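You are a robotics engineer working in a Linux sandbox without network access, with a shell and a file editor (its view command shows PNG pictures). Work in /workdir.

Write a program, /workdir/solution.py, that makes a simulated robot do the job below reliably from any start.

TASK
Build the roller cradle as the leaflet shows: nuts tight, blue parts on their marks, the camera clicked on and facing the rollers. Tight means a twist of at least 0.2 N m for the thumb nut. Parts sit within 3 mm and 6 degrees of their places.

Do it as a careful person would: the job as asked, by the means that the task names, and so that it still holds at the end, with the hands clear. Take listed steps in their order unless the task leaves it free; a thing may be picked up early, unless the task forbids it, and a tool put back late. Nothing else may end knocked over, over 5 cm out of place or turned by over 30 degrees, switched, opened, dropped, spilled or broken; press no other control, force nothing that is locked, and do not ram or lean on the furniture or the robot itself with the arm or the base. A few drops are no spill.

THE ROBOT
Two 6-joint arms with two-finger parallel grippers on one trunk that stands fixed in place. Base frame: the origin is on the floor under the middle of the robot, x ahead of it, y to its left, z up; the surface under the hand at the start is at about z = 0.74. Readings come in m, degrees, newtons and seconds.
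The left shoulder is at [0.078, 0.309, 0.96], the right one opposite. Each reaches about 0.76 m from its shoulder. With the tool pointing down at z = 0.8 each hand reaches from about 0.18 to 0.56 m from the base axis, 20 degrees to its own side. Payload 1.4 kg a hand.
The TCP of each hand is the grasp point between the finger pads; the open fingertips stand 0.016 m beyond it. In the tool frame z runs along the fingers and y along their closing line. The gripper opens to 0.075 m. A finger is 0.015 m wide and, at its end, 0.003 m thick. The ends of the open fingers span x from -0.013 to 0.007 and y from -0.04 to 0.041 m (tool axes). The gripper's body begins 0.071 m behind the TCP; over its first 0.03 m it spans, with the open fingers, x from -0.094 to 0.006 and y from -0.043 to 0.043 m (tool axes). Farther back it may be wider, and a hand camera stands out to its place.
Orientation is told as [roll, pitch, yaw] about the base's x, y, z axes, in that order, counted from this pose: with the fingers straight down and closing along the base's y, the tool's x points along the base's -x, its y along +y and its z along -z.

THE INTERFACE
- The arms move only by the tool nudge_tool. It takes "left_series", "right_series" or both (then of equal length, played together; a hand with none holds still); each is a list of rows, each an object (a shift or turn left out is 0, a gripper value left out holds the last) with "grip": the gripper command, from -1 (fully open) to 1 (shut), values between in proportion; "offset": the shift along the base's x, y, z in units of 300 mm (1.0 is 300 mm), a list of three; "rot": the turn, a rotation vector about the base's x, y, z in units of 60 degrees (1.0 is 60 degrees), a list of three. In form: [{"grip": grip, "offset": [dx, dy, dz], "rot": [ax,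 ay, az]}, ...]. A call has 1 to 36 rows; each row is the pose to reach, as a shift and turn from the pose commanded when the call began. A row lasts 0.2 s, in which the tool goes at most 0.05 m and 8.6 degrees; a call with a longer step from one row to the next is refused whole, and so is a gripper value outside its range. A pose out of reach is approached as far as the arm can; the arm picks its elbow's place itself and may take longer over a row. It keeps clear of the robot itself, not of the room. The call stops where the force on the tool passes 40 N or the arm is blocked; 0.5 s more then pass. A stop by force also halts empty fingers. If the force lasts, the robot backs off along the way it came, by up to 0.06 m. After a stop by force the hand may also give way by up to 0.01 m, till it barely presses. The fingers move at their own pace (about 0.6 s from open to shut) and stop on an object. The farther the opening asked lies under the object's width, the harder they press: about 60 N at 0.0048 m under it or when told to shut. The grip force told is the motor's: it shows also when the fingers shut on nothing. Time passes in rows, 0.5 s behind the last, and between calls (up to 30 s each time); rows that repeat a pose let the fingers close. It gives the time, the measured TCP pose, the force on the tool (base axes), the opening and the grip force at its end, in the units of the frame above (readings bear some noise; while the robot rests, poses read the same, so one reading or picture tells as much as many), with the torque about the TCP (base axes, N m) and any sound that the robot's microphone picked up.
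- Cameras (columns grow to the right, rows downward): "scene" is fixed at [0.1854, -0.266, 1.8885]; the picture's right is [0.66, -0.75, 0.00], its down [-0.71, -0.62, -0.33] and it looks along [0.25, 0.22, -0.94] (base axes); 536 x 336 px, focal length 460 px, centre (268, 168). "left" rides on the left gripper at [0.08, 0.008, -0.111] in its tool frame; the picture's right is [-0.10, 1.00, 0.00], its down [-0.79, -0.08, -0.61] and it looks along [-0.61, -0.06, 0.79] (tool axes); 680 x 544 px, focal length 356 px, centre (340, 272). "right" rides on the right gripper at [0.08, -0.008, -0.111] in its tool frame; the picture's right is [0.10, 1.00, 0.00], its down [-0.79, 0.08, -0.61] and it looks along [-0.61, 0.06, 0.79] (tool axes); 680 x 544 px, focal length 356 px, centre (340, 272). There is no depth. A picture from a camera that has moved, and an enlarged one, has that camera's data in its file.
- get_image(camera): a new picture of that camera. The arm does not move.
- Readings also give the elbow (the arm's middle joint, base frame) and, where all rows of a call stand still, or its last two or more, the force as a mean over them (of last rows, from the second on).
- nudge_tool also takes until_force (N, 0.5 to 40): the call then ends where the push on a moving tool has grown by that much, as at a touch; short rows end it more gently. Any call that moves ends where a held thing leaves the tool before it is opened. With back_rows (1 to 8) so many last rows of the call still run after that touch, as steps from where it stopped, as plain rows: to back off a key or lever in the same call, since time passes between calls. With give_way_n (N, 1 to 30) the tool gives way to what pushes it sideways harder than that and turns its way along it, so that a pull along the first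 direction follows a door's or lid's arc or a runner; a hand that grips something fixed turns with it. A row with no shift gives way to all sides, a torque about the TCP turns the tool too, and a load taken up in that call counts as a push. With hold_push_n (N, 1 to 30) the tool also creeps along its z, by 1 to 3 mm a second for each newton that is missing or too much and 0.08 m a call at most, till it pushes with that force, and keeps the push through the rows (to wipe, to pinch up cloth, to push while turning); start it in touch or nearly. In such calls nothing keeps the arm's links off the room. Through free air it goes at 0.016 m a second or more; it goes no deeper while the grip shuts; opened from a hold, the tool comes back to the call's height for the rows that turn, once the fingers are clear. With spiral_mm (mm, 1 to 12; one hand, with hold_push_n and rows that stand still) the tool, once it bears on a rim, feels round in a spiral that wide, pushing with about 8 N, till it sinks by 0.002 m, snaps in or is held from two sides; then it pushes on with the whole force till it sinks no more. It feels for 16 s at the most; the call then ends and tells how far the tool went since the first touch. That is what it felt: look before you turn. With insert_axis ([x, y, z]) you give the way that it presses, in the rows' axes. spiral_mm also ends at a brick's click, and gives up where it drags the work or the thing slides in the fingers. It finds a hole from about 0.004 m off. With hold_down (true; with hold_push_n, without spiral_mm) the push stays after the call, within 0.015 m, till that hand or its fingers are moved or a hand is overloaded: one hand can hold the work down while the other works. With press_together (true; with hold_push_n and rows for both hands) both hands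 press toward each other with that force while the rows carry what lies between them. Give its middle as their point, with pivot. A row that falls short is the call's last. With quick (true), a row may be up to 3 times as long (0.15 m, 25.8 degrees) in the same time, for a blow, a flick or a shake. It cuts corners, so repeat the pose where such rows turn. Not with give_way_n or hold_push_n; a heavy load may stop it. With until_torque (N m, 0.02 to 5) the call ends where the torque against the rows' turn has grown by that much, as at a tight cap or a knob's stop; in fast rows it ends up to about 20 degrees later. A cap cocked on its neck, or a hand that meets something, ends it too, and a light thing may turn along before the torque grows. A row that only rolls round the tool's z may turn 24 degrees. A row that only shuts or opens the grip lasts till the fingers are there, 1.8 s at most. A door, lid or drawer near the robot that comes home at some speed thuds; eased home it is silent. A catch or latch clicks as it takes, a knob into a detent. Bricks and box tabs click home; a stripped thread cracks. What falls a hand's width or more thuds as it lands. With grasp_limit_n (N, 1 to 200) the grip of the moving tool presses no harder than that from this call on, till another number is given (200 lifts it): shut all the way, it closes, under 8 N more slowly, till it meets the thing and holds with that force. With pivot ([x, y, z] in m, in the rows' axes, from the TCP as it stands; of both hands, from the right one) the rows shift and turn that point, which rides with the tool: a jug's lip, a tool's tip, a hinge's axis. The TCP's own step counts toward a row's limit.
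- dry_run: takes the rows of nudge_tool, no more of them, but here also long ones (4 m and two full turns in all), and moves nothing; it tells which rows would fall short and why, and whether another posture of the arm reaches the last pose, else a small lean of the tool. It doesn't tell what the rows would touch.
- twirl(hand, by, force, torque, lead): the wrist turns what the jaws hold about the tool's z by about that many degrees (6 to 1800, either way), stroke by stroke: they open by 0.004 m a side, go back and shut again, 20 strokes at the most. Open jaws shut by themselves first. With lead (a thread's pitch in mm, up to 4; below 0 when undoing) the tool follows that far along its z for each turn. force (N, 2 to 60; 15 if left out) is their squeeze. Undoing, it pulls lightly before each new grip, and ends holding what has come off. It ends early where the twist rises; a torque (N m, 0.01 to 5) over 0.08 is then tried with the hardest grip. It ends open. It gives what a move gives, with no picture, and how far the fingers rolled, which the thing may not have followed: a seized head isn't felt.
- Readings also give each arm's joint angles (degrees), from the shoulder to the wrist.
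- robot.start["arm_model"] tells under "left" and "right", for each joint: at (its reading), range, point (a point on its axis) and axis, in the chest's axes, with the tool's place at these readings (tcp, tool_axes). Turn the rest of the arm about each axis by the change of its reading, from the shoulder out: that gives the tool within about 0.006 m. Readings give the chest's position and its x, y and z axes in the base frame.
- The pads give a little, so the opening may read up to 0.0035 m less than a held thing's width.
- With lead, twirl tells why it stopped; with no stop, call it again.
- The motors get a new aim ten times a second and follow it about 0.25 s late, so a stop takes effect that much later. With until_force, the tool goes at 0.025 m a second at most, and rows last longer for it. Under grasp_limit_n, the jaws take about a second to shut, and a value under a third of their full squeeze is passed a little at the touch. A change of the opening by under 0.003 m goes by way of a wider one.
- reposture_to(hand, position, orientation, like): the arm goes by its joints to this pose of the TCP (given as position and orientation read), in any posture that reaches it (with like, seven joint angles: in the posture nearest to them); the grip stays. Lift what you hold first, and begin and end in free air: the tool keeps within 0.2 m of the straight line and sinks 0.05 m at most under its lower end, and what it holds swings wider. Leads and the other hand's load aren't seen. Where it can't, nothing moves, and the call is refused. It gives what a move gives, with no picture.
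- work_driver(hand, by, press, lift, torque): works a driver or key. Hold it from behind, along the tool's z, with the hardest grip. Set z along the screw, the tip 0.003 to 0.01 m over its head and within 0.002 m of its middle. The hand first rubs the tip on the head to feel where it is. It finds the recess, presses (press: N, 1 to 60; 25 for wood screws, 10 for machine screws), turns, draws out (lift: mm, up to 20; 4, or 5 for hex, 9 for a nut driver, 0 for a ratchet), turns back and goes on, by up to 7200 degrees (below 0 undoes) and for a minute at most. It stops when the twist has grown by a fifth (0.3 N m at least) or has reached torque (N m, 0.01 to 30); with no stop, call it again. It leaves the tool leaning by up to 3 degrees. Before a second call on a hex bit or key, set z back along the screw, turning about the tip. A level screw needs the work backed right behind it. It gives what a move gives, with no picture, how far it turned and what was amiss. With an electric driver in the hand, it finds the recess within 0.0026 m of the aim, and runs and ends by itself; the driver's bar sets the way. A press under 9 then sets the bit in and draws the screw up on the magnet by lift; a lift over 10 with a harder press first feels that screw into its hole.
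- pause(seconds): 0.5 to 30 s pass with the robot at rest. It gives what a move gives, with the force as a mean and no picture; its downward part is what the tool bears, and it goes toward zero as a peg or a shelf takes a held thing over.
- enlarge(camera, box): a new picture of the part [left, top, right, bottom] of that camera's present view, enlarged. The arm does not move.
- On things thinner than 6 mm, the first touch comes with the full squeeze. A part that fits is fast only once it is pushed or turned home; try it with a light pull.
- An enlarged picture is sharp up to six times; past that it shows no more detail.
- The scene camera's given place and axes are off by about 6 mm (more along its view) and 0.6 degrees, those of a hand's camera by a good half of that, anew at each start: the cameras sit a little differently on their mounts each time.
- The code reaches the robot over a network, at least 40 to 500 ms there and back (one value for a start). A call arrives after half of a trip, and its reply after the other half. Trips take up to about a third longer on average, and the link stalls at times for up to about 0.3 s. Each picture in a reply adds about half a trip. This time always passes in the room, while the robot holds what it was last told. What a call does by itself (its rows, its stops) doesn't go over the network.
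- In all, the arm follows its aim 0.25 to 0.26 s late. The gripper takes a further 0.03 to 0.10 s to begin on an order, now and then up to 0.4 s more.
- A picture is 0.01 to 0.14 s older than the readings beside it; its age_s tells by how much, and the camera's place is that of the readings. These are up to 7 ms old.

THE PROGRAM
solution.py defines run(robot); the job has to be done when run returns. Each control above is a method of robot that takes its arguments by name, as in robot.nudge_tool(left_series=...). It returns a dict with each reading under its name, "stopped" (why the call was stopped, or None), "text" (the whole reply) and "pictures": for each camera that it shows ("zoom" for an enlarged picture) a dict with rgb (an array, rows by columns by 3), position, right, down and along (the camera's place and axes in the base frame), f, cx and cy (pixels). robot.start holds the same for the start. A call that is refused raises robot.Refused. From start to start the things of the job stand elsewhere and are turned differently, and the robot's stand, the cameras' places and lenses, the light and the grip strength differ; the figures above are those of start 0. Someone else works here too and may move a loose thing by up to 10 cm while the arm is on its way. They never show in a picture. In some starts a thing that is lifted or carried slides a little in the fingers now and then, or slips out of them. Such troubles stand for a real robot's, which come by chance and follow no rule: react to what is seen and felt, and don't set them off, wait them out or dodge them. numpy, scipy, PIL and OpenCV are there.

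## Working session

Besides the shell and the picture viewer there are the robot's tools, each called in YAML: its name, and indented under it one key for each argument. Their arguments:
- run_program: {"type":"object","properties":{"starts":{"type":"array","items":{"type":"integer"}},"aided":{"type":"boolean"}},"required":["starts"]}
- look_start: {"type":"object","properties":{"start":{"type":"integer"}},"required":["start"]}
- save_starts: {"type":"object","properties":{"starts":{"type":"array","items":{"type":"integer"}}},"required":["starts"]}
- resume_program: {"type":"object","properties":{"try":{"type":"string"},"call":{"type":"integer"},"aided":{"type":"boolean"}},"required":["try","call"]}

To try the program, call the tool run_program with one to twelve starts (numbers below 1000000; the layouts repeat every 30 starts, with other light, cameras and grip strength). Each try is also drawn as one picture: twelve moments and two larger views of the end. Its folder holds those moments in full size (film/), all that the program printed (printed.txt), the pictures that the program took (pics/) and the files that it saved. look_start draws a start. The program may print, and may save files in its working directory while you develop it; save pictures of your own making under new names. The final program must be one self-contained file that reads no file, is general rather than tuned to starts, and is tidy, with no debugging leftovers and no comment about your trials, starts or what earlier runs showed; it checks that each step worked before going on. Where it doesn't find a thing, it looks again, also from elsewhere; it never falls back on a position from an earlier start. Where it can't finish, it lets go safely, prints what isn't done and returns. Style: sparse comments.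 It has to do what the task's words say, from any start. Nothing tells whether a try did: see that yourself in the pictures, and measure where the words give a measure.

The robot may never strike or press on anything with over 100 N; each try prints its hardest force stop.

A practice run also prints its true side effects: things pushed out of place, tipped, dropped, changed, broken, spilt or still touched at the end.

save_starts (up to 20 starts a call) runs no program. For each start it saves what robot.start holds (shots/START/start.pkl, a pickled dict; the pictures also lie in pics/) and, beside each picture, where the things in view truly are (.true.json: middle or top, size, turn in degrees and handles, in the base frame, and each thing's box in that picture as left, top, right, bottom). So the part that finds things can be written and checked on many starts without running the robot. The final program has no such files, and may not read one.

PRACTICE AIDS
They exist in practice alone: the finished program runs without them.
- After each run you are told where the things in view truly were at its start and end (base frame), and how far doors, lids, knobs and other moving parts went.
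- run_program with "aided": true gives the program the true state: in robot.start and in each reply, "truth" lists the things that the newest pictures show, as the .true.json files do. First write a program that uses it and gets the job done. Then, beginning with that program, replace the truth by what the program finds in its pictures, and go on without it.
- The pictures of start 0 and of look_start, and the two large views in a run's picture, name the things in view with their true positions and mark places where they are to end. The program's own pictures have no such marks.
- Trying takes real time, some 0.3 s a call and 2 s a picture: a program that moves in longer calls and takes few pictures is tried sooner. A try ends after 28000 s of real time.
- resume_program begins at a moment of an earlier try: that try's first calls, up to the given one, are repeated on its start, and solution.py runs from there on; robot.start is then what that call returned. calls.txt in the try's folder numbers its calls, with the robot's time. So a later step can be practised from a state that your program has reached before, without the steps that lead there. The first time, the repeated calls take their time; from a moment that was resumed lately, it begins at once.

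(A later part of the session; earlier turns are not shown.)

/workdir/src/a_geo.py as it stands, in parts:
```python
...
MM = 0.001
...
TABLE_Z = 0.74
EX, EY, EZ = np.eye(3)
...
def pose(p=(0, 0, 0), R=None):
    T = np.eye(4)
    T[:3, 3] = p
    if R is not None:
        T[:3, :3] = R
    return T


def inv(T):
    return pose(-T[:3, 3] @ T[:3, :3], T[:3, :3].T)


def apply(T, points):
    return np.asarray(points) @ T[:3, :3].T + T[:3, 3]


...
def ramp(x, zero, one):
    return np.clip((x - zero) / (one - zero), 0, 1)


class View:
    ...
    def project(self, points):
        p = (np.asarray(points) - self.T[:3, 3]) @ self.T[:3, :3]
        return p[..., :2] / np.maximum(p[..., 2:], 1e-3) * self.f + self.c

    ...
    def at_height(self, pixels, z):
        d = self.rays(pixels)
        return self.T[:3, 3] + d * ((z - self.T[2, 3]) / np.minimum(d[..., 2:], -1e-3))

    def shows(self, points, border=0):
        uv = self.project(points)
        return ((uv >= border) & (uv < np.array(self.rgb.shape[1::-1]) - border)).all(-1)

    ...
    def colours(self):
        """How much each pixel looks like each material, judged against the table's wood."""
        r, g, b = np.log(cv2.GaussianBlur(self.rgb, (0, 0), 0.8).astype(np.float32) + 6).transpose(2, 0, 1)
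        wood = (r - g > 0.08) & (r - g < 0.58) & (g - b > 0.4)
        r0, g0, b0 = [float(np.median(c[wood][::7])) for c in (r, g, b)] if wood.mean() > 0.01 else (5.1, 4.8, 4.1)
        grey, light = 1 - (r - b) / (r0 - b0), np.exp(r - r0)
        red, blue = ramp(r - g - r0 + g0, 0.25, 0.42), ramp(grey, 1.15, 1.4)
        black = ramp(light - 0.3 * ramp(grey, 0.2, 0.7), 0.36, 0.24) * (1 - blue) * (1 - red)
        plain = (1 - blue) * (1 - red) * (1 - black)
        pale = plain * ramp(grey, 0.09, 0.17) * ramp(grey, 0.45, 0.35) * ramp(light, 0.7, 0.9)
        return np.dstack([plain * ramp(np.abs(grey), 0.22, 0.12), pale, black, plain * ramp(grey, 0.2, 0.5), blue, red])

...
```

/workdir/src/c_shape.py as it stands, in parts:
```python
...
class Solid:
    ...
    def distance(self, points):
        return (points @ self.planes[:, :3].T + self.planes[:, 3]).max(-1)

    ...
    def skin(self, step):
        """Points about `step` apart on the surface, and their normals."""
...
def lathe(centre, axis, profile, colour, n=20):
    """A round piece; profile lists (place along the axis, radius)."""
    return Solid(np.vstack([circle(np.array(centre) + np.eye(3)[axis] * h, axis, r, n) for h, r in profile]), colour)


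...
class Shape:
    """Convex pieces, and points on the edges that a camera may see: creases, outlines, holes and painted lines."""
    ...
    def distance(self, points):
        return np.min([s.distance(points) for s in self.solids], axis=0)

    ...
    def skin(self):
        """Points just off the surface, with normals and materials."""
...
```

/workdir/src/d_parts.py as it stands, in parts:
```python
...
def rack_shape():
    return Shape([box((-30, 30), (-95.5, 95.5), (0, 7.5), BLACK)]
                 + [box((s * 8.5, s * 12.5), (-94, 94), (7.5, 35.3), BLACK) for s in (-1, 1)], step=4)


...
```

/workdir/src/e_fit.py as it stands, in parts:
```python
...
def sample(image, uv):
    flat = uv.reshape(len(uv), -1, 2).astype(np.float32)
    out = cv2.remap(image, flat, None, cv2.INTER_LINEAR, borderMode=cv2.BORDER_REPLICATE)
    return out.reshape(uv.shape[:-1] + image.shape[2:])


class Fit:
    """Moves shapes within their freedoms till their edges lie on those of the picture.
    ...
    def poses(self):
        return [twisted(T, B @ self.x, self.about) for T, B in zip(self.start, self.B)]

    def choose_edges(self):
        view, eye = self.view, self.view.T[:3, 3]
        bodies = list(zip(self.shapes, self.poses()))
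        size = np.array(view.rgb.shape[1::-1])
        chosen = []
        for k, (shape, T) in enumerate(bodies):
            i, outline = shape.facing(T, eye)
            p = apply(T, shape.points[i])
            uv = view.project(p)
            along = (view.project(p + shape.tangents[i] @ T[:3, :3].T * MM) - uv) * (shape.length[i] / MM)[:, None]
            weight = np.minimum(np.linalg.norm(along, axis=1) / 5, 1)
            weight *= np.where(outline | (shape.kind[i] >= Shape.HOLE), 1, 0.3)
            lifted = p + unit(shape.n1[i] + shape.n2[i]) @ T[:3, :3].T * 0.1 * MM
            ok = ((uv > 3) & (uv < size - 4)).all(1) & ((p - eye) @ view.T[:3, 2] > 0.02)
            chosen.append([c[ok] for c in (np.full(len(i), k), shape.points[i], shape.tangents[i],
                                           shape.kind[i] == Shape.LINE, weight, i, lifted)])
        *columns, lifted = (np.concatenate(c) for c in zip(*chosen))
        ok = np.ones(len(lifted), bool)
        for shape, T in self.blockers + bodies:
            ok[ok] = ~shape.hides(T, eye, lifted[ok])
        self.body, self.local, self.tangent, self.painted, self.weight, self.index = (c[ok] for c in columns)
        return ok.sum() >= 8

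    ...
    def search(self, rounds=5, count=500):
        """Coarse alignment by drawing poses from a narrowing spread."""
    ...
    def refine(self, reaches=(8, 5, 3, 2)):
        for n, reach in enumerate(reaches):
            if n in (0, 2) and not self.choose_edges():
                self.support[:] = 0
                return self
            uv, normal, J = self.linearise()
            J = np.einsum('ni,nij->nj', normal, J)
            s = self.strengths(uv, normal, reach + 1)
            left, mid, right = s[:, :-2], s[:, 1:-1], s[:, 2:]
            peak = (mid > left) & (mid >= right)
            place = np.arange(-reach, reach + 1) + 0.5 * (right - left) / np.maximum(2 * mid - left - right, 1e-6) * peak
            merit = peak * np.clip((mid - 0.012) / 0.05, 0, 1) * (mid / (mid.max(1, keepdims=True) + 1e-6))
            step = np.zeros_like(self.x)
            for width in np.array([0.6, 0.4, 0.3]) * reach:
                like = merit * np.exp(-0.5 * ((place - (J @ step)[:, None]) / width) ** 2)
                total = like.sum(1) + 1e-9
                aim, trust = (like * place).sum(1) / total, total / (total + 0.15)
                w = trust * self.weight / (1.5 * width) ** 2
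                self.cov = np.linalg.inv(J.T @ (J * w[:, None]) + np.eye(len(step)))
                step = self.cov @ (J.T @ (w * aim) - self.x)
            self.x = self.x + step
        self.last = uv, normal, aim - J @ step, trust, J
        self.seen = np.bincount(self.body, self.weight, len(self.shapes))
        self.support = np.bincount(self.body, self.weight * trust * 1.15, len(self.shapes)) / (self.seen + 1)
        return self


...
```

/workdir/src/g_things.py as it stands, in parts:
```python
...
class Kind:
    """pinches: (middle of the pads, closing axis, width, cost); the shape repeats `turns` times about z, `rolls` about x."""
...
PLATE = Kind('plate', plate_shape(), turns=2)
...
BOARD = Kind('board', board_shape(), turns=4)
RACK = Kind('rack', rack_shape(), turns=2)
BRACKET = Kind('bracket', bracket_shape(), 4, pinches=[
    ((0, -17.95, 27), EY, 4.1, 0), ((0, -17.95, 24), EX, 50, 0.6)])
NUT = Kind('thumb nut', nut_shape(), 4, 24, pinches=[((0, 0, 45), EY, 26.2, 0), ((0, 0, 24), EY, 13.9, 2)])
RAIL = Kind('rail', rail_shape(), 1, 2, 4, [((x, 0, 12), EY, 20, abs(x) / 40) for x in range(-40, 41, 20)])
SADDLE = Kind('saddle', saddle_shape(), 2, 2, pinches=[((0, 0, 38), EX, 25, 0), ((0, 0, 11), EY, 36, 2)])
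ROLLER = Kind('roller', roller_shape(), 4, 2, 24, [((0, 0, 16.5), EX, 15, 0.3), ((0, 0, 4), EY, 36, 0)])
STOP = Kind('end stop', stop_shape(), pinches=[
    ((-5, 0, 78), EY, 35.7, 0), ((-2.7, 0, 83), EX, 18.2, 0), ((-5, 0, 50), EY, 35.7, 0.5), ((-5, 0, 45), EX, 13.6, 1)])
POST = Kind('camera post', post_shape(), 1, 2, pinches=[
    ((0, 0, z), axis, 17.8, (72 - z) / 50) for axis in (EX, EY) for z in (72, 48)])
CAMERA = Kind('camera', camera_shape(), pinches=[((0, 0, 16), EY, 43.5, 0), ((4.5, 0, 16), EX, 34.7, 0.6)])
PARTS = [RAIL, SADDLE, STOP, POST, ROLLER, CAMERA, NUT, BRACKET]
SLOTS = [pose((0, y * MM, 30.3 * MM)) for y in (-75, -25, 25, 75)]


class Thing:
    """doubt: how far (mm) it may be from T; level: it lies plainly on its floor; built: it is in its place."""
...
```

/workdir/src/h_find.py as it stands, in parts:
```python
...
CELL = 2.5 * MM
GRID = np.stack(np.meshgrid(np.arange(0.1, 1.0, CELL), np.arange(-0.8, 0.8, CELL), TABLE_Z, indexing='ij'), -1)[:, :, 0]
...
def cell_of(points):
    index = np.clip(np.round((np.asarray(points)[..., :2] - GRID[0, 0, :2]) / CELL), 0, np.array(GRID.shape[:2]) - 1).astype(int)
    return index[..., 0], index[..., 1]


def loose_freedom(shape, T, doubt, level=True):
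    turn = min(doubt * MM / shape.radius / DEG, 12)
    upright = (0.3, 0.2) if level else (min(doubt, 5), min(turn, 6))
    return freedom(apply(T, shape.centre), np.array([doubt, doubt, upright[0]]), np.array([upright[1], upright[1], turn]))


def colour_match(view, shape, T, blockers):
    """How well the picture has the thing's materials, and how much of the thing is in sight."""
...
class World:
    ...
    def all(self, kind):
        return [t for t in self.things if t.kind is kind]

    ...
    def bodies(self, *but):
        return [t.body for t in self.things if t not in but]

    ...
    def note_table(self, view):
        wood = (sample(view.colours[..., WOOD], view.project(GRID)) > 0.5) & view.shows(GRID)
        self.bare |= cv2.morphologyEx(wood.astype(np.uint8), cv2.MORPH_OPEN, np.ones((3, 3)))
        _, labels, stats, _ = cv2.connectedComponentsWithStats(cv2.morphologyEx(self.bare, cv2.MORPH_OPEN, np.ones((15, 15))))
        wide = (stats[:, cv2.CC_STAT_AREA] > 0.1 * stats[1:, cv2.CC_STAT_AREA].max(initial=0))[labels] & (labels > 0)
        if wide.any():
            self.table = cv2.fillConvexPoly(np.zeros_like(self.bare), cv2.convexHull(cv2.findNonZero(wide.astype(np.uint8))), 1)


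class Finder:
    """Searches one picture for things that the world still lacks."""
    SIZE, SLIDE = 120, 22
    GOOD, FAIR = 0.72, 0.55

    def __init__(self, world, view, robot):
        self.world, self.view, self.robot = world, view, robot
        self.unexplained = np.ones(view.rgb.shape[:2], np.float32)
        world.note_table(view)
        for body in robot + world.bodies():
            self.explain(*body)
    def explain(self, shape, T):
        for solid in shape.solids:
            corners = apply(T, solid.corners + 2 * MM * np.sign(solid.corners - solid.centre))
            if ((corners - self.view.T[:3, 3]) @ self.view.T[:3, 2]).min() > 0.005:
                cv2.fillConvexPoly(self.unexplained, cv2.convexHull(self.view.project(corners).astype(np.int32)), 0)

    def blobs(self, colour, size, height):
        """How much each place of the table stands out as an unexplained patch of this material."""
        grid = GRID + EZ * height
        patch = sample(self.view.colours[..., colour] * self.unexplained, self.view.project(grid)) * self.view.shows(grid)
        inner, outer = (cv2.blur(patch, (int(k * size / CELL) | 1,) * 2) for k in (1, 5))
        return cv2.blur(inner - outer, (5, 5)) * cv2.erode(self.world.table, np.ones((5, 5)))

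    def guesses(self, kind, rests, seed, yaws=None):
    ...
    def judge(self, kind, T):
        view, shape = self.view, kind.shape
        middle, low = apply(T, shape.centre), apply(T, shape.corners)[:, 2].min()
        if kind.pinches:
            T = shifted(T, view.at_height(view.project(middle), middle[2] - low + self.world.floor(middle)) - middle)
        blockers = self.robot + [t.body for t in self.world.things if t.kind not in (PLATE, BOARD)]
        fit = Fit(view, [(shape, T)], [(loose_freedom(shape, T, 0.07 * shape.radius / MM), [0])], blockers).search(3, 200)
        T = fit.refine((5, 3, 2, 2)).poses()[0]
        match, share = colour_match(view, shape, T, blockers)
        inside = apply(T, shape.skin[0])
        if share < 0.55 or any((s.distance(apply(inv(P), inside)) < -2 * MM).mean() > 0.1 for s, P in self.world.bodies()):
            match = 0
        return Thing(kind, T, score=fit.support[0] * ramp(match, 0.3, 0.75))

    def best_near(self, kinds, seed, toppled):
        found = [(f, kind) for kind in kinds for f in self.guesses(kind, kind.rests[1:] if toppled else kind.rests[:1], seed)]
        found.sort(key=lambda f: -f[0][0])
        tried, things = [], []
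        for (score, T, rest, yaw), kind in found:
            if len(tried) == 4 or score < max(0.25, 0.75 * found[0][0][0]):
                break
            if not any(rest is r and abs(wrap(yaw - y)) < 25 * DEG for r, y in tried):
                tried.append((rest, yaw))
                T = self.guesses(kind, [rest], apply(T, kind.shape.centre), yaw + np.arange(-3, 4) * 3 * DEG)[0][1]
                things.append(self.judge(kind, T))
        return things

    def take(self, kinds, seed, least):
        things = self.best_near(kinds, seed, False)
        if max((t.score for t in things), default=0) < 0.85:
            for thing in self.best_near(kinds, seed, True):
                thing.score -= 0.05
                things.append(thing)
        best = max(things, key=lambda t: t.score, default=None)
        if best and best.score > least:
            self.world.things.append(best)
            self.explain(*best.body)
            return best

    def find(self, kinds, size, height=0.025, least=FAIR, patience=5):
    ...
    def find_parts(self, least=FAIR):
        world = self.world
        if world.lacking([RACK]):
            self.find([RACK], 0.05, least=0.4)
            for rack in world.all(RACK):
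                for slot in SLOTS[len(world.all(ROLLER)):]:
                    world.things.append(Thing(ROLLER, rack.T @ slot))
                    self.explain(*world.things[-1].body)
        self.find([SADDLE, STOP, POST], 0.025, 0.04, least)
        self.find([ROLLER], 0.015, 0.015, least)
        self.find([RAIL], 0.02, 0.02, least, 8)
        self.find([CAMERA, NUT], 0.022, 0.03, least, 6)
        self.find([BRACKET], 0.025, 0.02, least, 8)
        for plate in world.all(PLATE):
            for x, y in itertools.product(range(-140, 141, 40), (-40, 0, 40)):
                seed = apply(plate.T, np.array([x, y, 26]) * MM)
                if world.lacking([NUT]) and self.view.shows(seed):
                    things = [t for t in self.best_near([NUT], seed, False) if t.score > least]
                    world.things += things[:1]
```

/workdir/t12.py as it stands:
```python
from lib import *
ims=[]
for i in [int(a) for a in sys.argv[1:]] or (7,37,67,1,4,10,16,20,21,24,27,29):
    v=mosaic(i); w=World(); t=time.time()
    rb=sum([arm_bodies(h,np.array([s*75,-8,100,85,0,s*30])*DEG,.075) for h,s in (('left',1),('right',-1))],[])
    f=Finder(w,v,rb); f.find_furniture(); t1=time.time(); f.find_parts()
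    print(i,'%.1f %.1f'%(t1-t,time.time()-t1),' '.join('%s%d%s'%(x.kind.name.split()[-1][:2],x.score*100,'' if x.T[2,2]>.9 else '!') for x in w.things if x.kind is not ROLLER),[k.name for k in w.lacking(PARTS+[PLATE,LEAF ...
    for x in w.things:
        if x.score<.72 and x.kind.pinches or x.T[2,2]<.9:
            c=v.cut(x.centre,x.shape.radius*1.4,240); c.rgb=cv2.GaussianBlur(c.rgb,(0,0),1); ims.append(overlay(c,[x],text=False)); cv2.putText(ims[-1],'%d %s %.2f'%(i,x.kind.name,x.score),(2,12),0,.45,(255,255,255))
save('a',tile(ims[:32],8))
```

View /workdir/v/a.png

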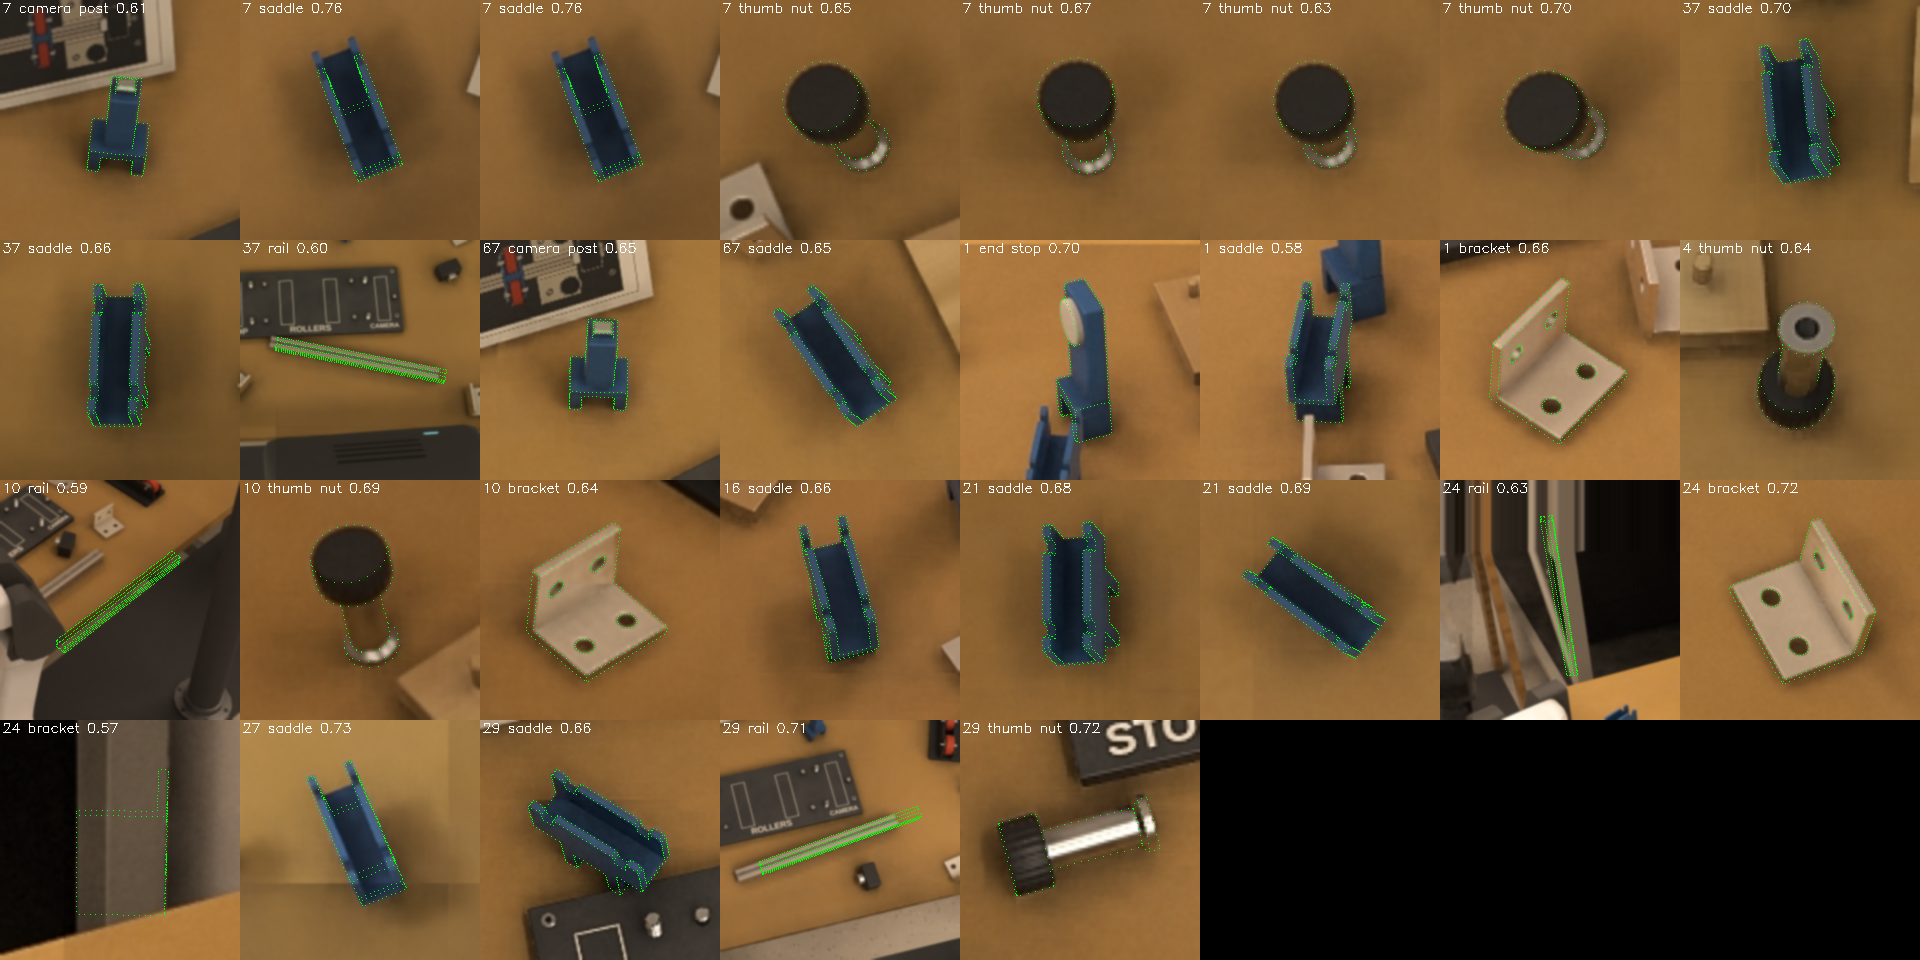

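```bash
cd /workdir && cat > ed.py <<'E'
def sub(f,*pairs):
    f='/workdir/'+f; s=open(f).read()
    for a,b in zip(pairs[::2],pairs[1::2]):
        if isinstance(a,tuple):
            assert s.count(a[0])==1,(f,a[0],s.count(a[0])); i=s.index(a[0]); j=s.index(a[1],i+1) if a[1] else len(s); s=s[:i]+b+s[j:]
        else:
            assert s.count(a)==1,(f,a,s.count(a)); s=s.replace(a,b)
    open(f,'w').write(s)
E
python - <<'E'
from ed import sub
sub('src/a_geo.py',"return np.dstack([plain * ramp(np.abs(grey), 0.22, 0.12), pale,","wood = plain * ramp(np.abs(grey), 0.2, 0.1) * ramp(np.abs(r - g - r0 + g0), 0.12, 0.06)\n        return np.dstack([wood, pale,")
sub('src/e_fit.py',"weight *= np.where(outline | (shape.kind[i] >= Shape.HOLE), 1, 0.3)","bold = outline | (shape.kind[i] >= Shape.HOLE)",
"shape.kind[i] == Shape.LINE, weight, i, lifted)","shape.kind[i] == Shape.LINE, bold, weight * np.where(bold, 1, 0.3), i, lifted)",
"self.painted, self.weight, self.index =","self.painted, self.bold, self.weight, self.index =",
"self.body, self.weight, len","self.body, self.weight * self.bold, len","self.weight * trust * 1.15","self.weight * self.bold * trust * 1.15")
sub('src/g_things.py',"RACK = Kind('rack', rack_shape(), turns=2)\n","""RACK = Kind('rack', rack_shape(), turns=2)
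SLOTS = [pose((0, y * MM, 30.3 * MM)) for y in (-75, -25, 25, 75)]
FULL_RACK = Kind('rack', Shape(RACK.shape.solids + [lathe(T[:3, 3] / MM, 0, [(-7, 18), (7, 18)], RED) for T in SLOTS], step=4), turns=2)
""","BRACKET]\nSLOTS = [pose((0, y * MM, 30.3 * MM)) for y in (-75, -25, 25, 75)]\n","BRACKET]\n")
sub('src/h_find.py',("        _, labels, stats, _ =","\n\nclass Finder"),'''        labels = cv2.connectedComponents(cv2.morphologyEx(self.bare, cv2.MORPH_OPEN, np.ones((15, 15))))[1]
        middle = (np.abs(GRID[..., :2] - (0.55, 0)) < (0.2, 0.45)).all(-1)
        wide = np.isin(labels, labels[middle & (labels > 0)])
        if wide.any():
            self.table = cv2.fillConvexPoly(np.zeros_like(self.bare), cv2.convexHull(cv2.findNonZero(wide.astype(np.uint8))), 1)


def paint(image, view, shape, T, margin, value):
    for solid in shape.solids:
        corners = apply(T, solid.corners + margin * np.sign(solid.corners - solid.centre))
        if ((corners - view.T[:3, 3]) @ view.T[:3, 2]).min() > 0.005:
            cv2.fillConvexPoly(image, cv2.convexHull(view.project(corners).astype(np.int32)), value)
''',
("        for solid in shape.solids:\n            corners","    def blobs"),"        paint(self.unexplained, self.view, shape, T, 2 * MM, 0)\n\n",
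("        blockers = self.robot + [","    def best_near"),'''        blockers = self.robot + [t.body for t in self.world.things if t.kind not in (PLATE, BOARD)]
        fit = Fit(view, [(shape, T)], [(loose_freedom(shape, T, 0.05 * shape.radius / MM), [0])], blockers)
        T = (fit.search(4, 300) if shape.radius > 0.07 else fit).refine((5, 3, 2, 2)).poses()[0]
        if kind is RAIL:
            T = self.slid(T)
        match, share = colour_match(view, shape, T, blockers)
        inside = apply(T, shape.skin[0])
        clash = any((s.distance(apply(inv(P), inside)) < -2 * MM).mean() > 0.1 for s, P in self.world.bodies())
        if clash or share < 0.55 or not self.world.table[cell_of(apply(T, shape.centre))]:
            return Thing(kind, T, score=0)
        return Thing(kind, T, score=fit.support[0] * ramp(match, 0.3, 0.72) - min(1.5 * self.leftover(kind, T), 0.2))

    def slid(self, T):
        """The rail's pose, moved along its length to where most of it is."""
        steps = np.arange(-350, 351)
        line = apply(T, RAIL.shape.centre + np.outer(steps, EX) * MM) + EZ * 10 * MM
        metal = sample(self.view.colours[..., METAL] * self.unexplained, self.view.project(line))
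        sums = np.convolve(np.where(self.view.shows(line), metal, 0.5), np.ones(311), 'same')
        return T @ pose(EX * steps[sums.argmax()] * MM)

    def leftover(self, kind, T):
        """The share of the thing's surroundings that has its colour and belongs to nothing else."""
        ring = np.zeros(self.unexplained.shape, np.uint8)
        paint(ring, self.view, kind.shape, T, 7 * MM, 1)
        paint(ring, self.view, kind.shape, T, 2 * MM, 0)
        ring = np.nonzero(ring)
        return float((self.view.colours[..., kind.colour][ring] * self.unexplained[ring]).sum() / (len(ring[0]) + 1))

''',"thing.score -= 0.05","thing.score -= 0.05 if thing.kind is NUT else 0.15","default=0) < 0.85","default=0) < 0.75",
("            self.find([RACK]","        self.find([SADDLE"),'''            self.find([FULL_RACK], 0.05, least=0.45, patience=3)
            for full in world.all(FULL_RACK):
                world.things.remove(full)
                world.things += [Thing(RACK, full.T)] + [Thing(ROLLER, full.T @ slot) for slot in SLOTS]
        else:
            self.find([ROLLER], 0.015, 0.015, least)
''',"        self.find([ROLLER], 0.015, 0.015, least)\n        self.find([RAIL]","        self.find([RAIL]",
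"inner, outer = (cv2.blur(patch, (int(k * size / CELL) | 1,) * 2) for k in (1, 5))\n        return cv2.blur(inner - outer, (5, 5)) * cv2.erode(self.world.table, np.ones((5, 5)))",
"inner, outer = (cv2.blur(patch, (int(k * size / CELL) | 1,) * 2) for k in (1, 5))\n        behind = cell_of(self.view.at_height(self.view.project(grid), TABLE_Z))\n        return cv2.blur(inner - outer, (5, 5)) * self.world.table * (self.world.table[behind] if colour == METAL else 1)",
"self.find([SADDLE, STOP, POST], 0.025, 0.04, least)","self.find([SADDLE, STOP, POST], 0.025, 0.04, least, 8)")
E
python t12.py
```

```text
7 1.9 8.4 pl64 le55 bo68 ra100 po66 sa56 sa72 st92 ra71 ca75 nu66 nu68 nu65 nu72 br81 br79 br78 br81 [] []
37 1.7 3.7 pl95 le67 bo82 ra100 po92 sa77 st82 sa73 ra64 ca91 nu79 nu81 nu82 nu82 br75 br89 br91 br91 [] []
67 2.1 7.4 pl95 le70 bo72 ra100 po72 sa72 sa96 st95 ra78 ca83 nu84 nu81 nu91 nu83 br79 br93 br92 br91 [] []
1 2.5 4.4 pl95 le73 bo62 ra100 sa93 po90 st73 sa63 ra93 ca94 nu86 nu85 nu83 br82 br63 br71 br76 nu72 [] []
4 2.2 4.8 pl94 le75 bo83 ra100 sa92 sa94 st90 po86 ra91 ca85 nu87 nu82 nu88 nu70! br94 br85 br69 br94 [] []
10 1.0 12.6 pl83 le60 ra100 sa89 ca92 nu73 br62 br80 ['rail', 'saddle', 'end stop', 'camera post', 'thumb nut', 'bracket', 'board'] ['MISS bracket [0.559, 0.201, 0.76]', 'MISS bracket [0.432, 0.17, 0.76]', 'MISS rail [0.333, -0.031, 0.75]', 'MISS saddle [0.318, 0.345, 0.767]', 'MISS end stop [0.374, 0.258, 0.79]', 'MISS camera post [0.694, -0.355, 0.788]', 'MISS thumb nut [0.429, 0.422, 0.766]', 'MISS thumb nut [0.345, 0.19, 0.766]']
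16 1.5 6.0 pl90 le64 bo69 ra100 po79 sa94 sa72 ra92 nu75 ca92 nu86 nu79 br91 br83 ['end stop', 'thumb nut', 'bracket'] ['MISS bracket [0.343, 0.342, 0.76]', 'MISS bracket [0.61, 0.046, 0.76]', 'MISS end stop [0.4, 0.265, 0.79]', 'MISS thumb nut [0.281, 0.239, 0.766]']
20 1.9 4.7 pl95 le73 bo66 ra100 sa96 sa93 po87 st94 ra94 nu80 nu80 nu86 nu90 br93 br72 br81 br90 ['camera'] []
21 1.9 5.4 pl91 le73 bo80 ra100 st93 sa75 po87 sa76 ra87 ca95 nu86 nu90 nu90 nu80 br91 br88 br84 br77 [] []
24 2.1 14.2 pl96 le68 bo60 ra100 st89 sa83 nu85 nu86 nu77 br68 br86 ['rail', 'saddle', 'camera post', 'camera', 'thumb nut', 'bracket'] ['MISS bracket [0.623, -0.029, 0.76]', 'MISS bracket [0.69, -0.379, 0.76]', 'MISS rail [0.368, -0.119, 0.75]', 'MISS saddle [0.302, 0.132, 0.767]', 'MISS camera post [0.295, -0.11, 0.788]', 'MISS thumb nut [0.407, -0.031, 0.752]']
27 1.6 5.2 pl95 le74 bo70 ra100 st89 sa92 sa75 po78 ra70 ca92 nu87 nu84 br79 br84 br85 br87 nu55 nu58 [] ['MISS rail [0.426, -0.138, 0.75]', 'MISS thumb nut [0.572, 0.084, 0.778]', 'MISS thumb nut [0.665, 0.335, 0.778]']
29 1.5 3.4 pl95 le62 bo78 ra100 sa72 sa90 po55 st91 ra71 ca82 nu81 nu85 nu87 nu70! br90 br83 br78 br80 [] []
```

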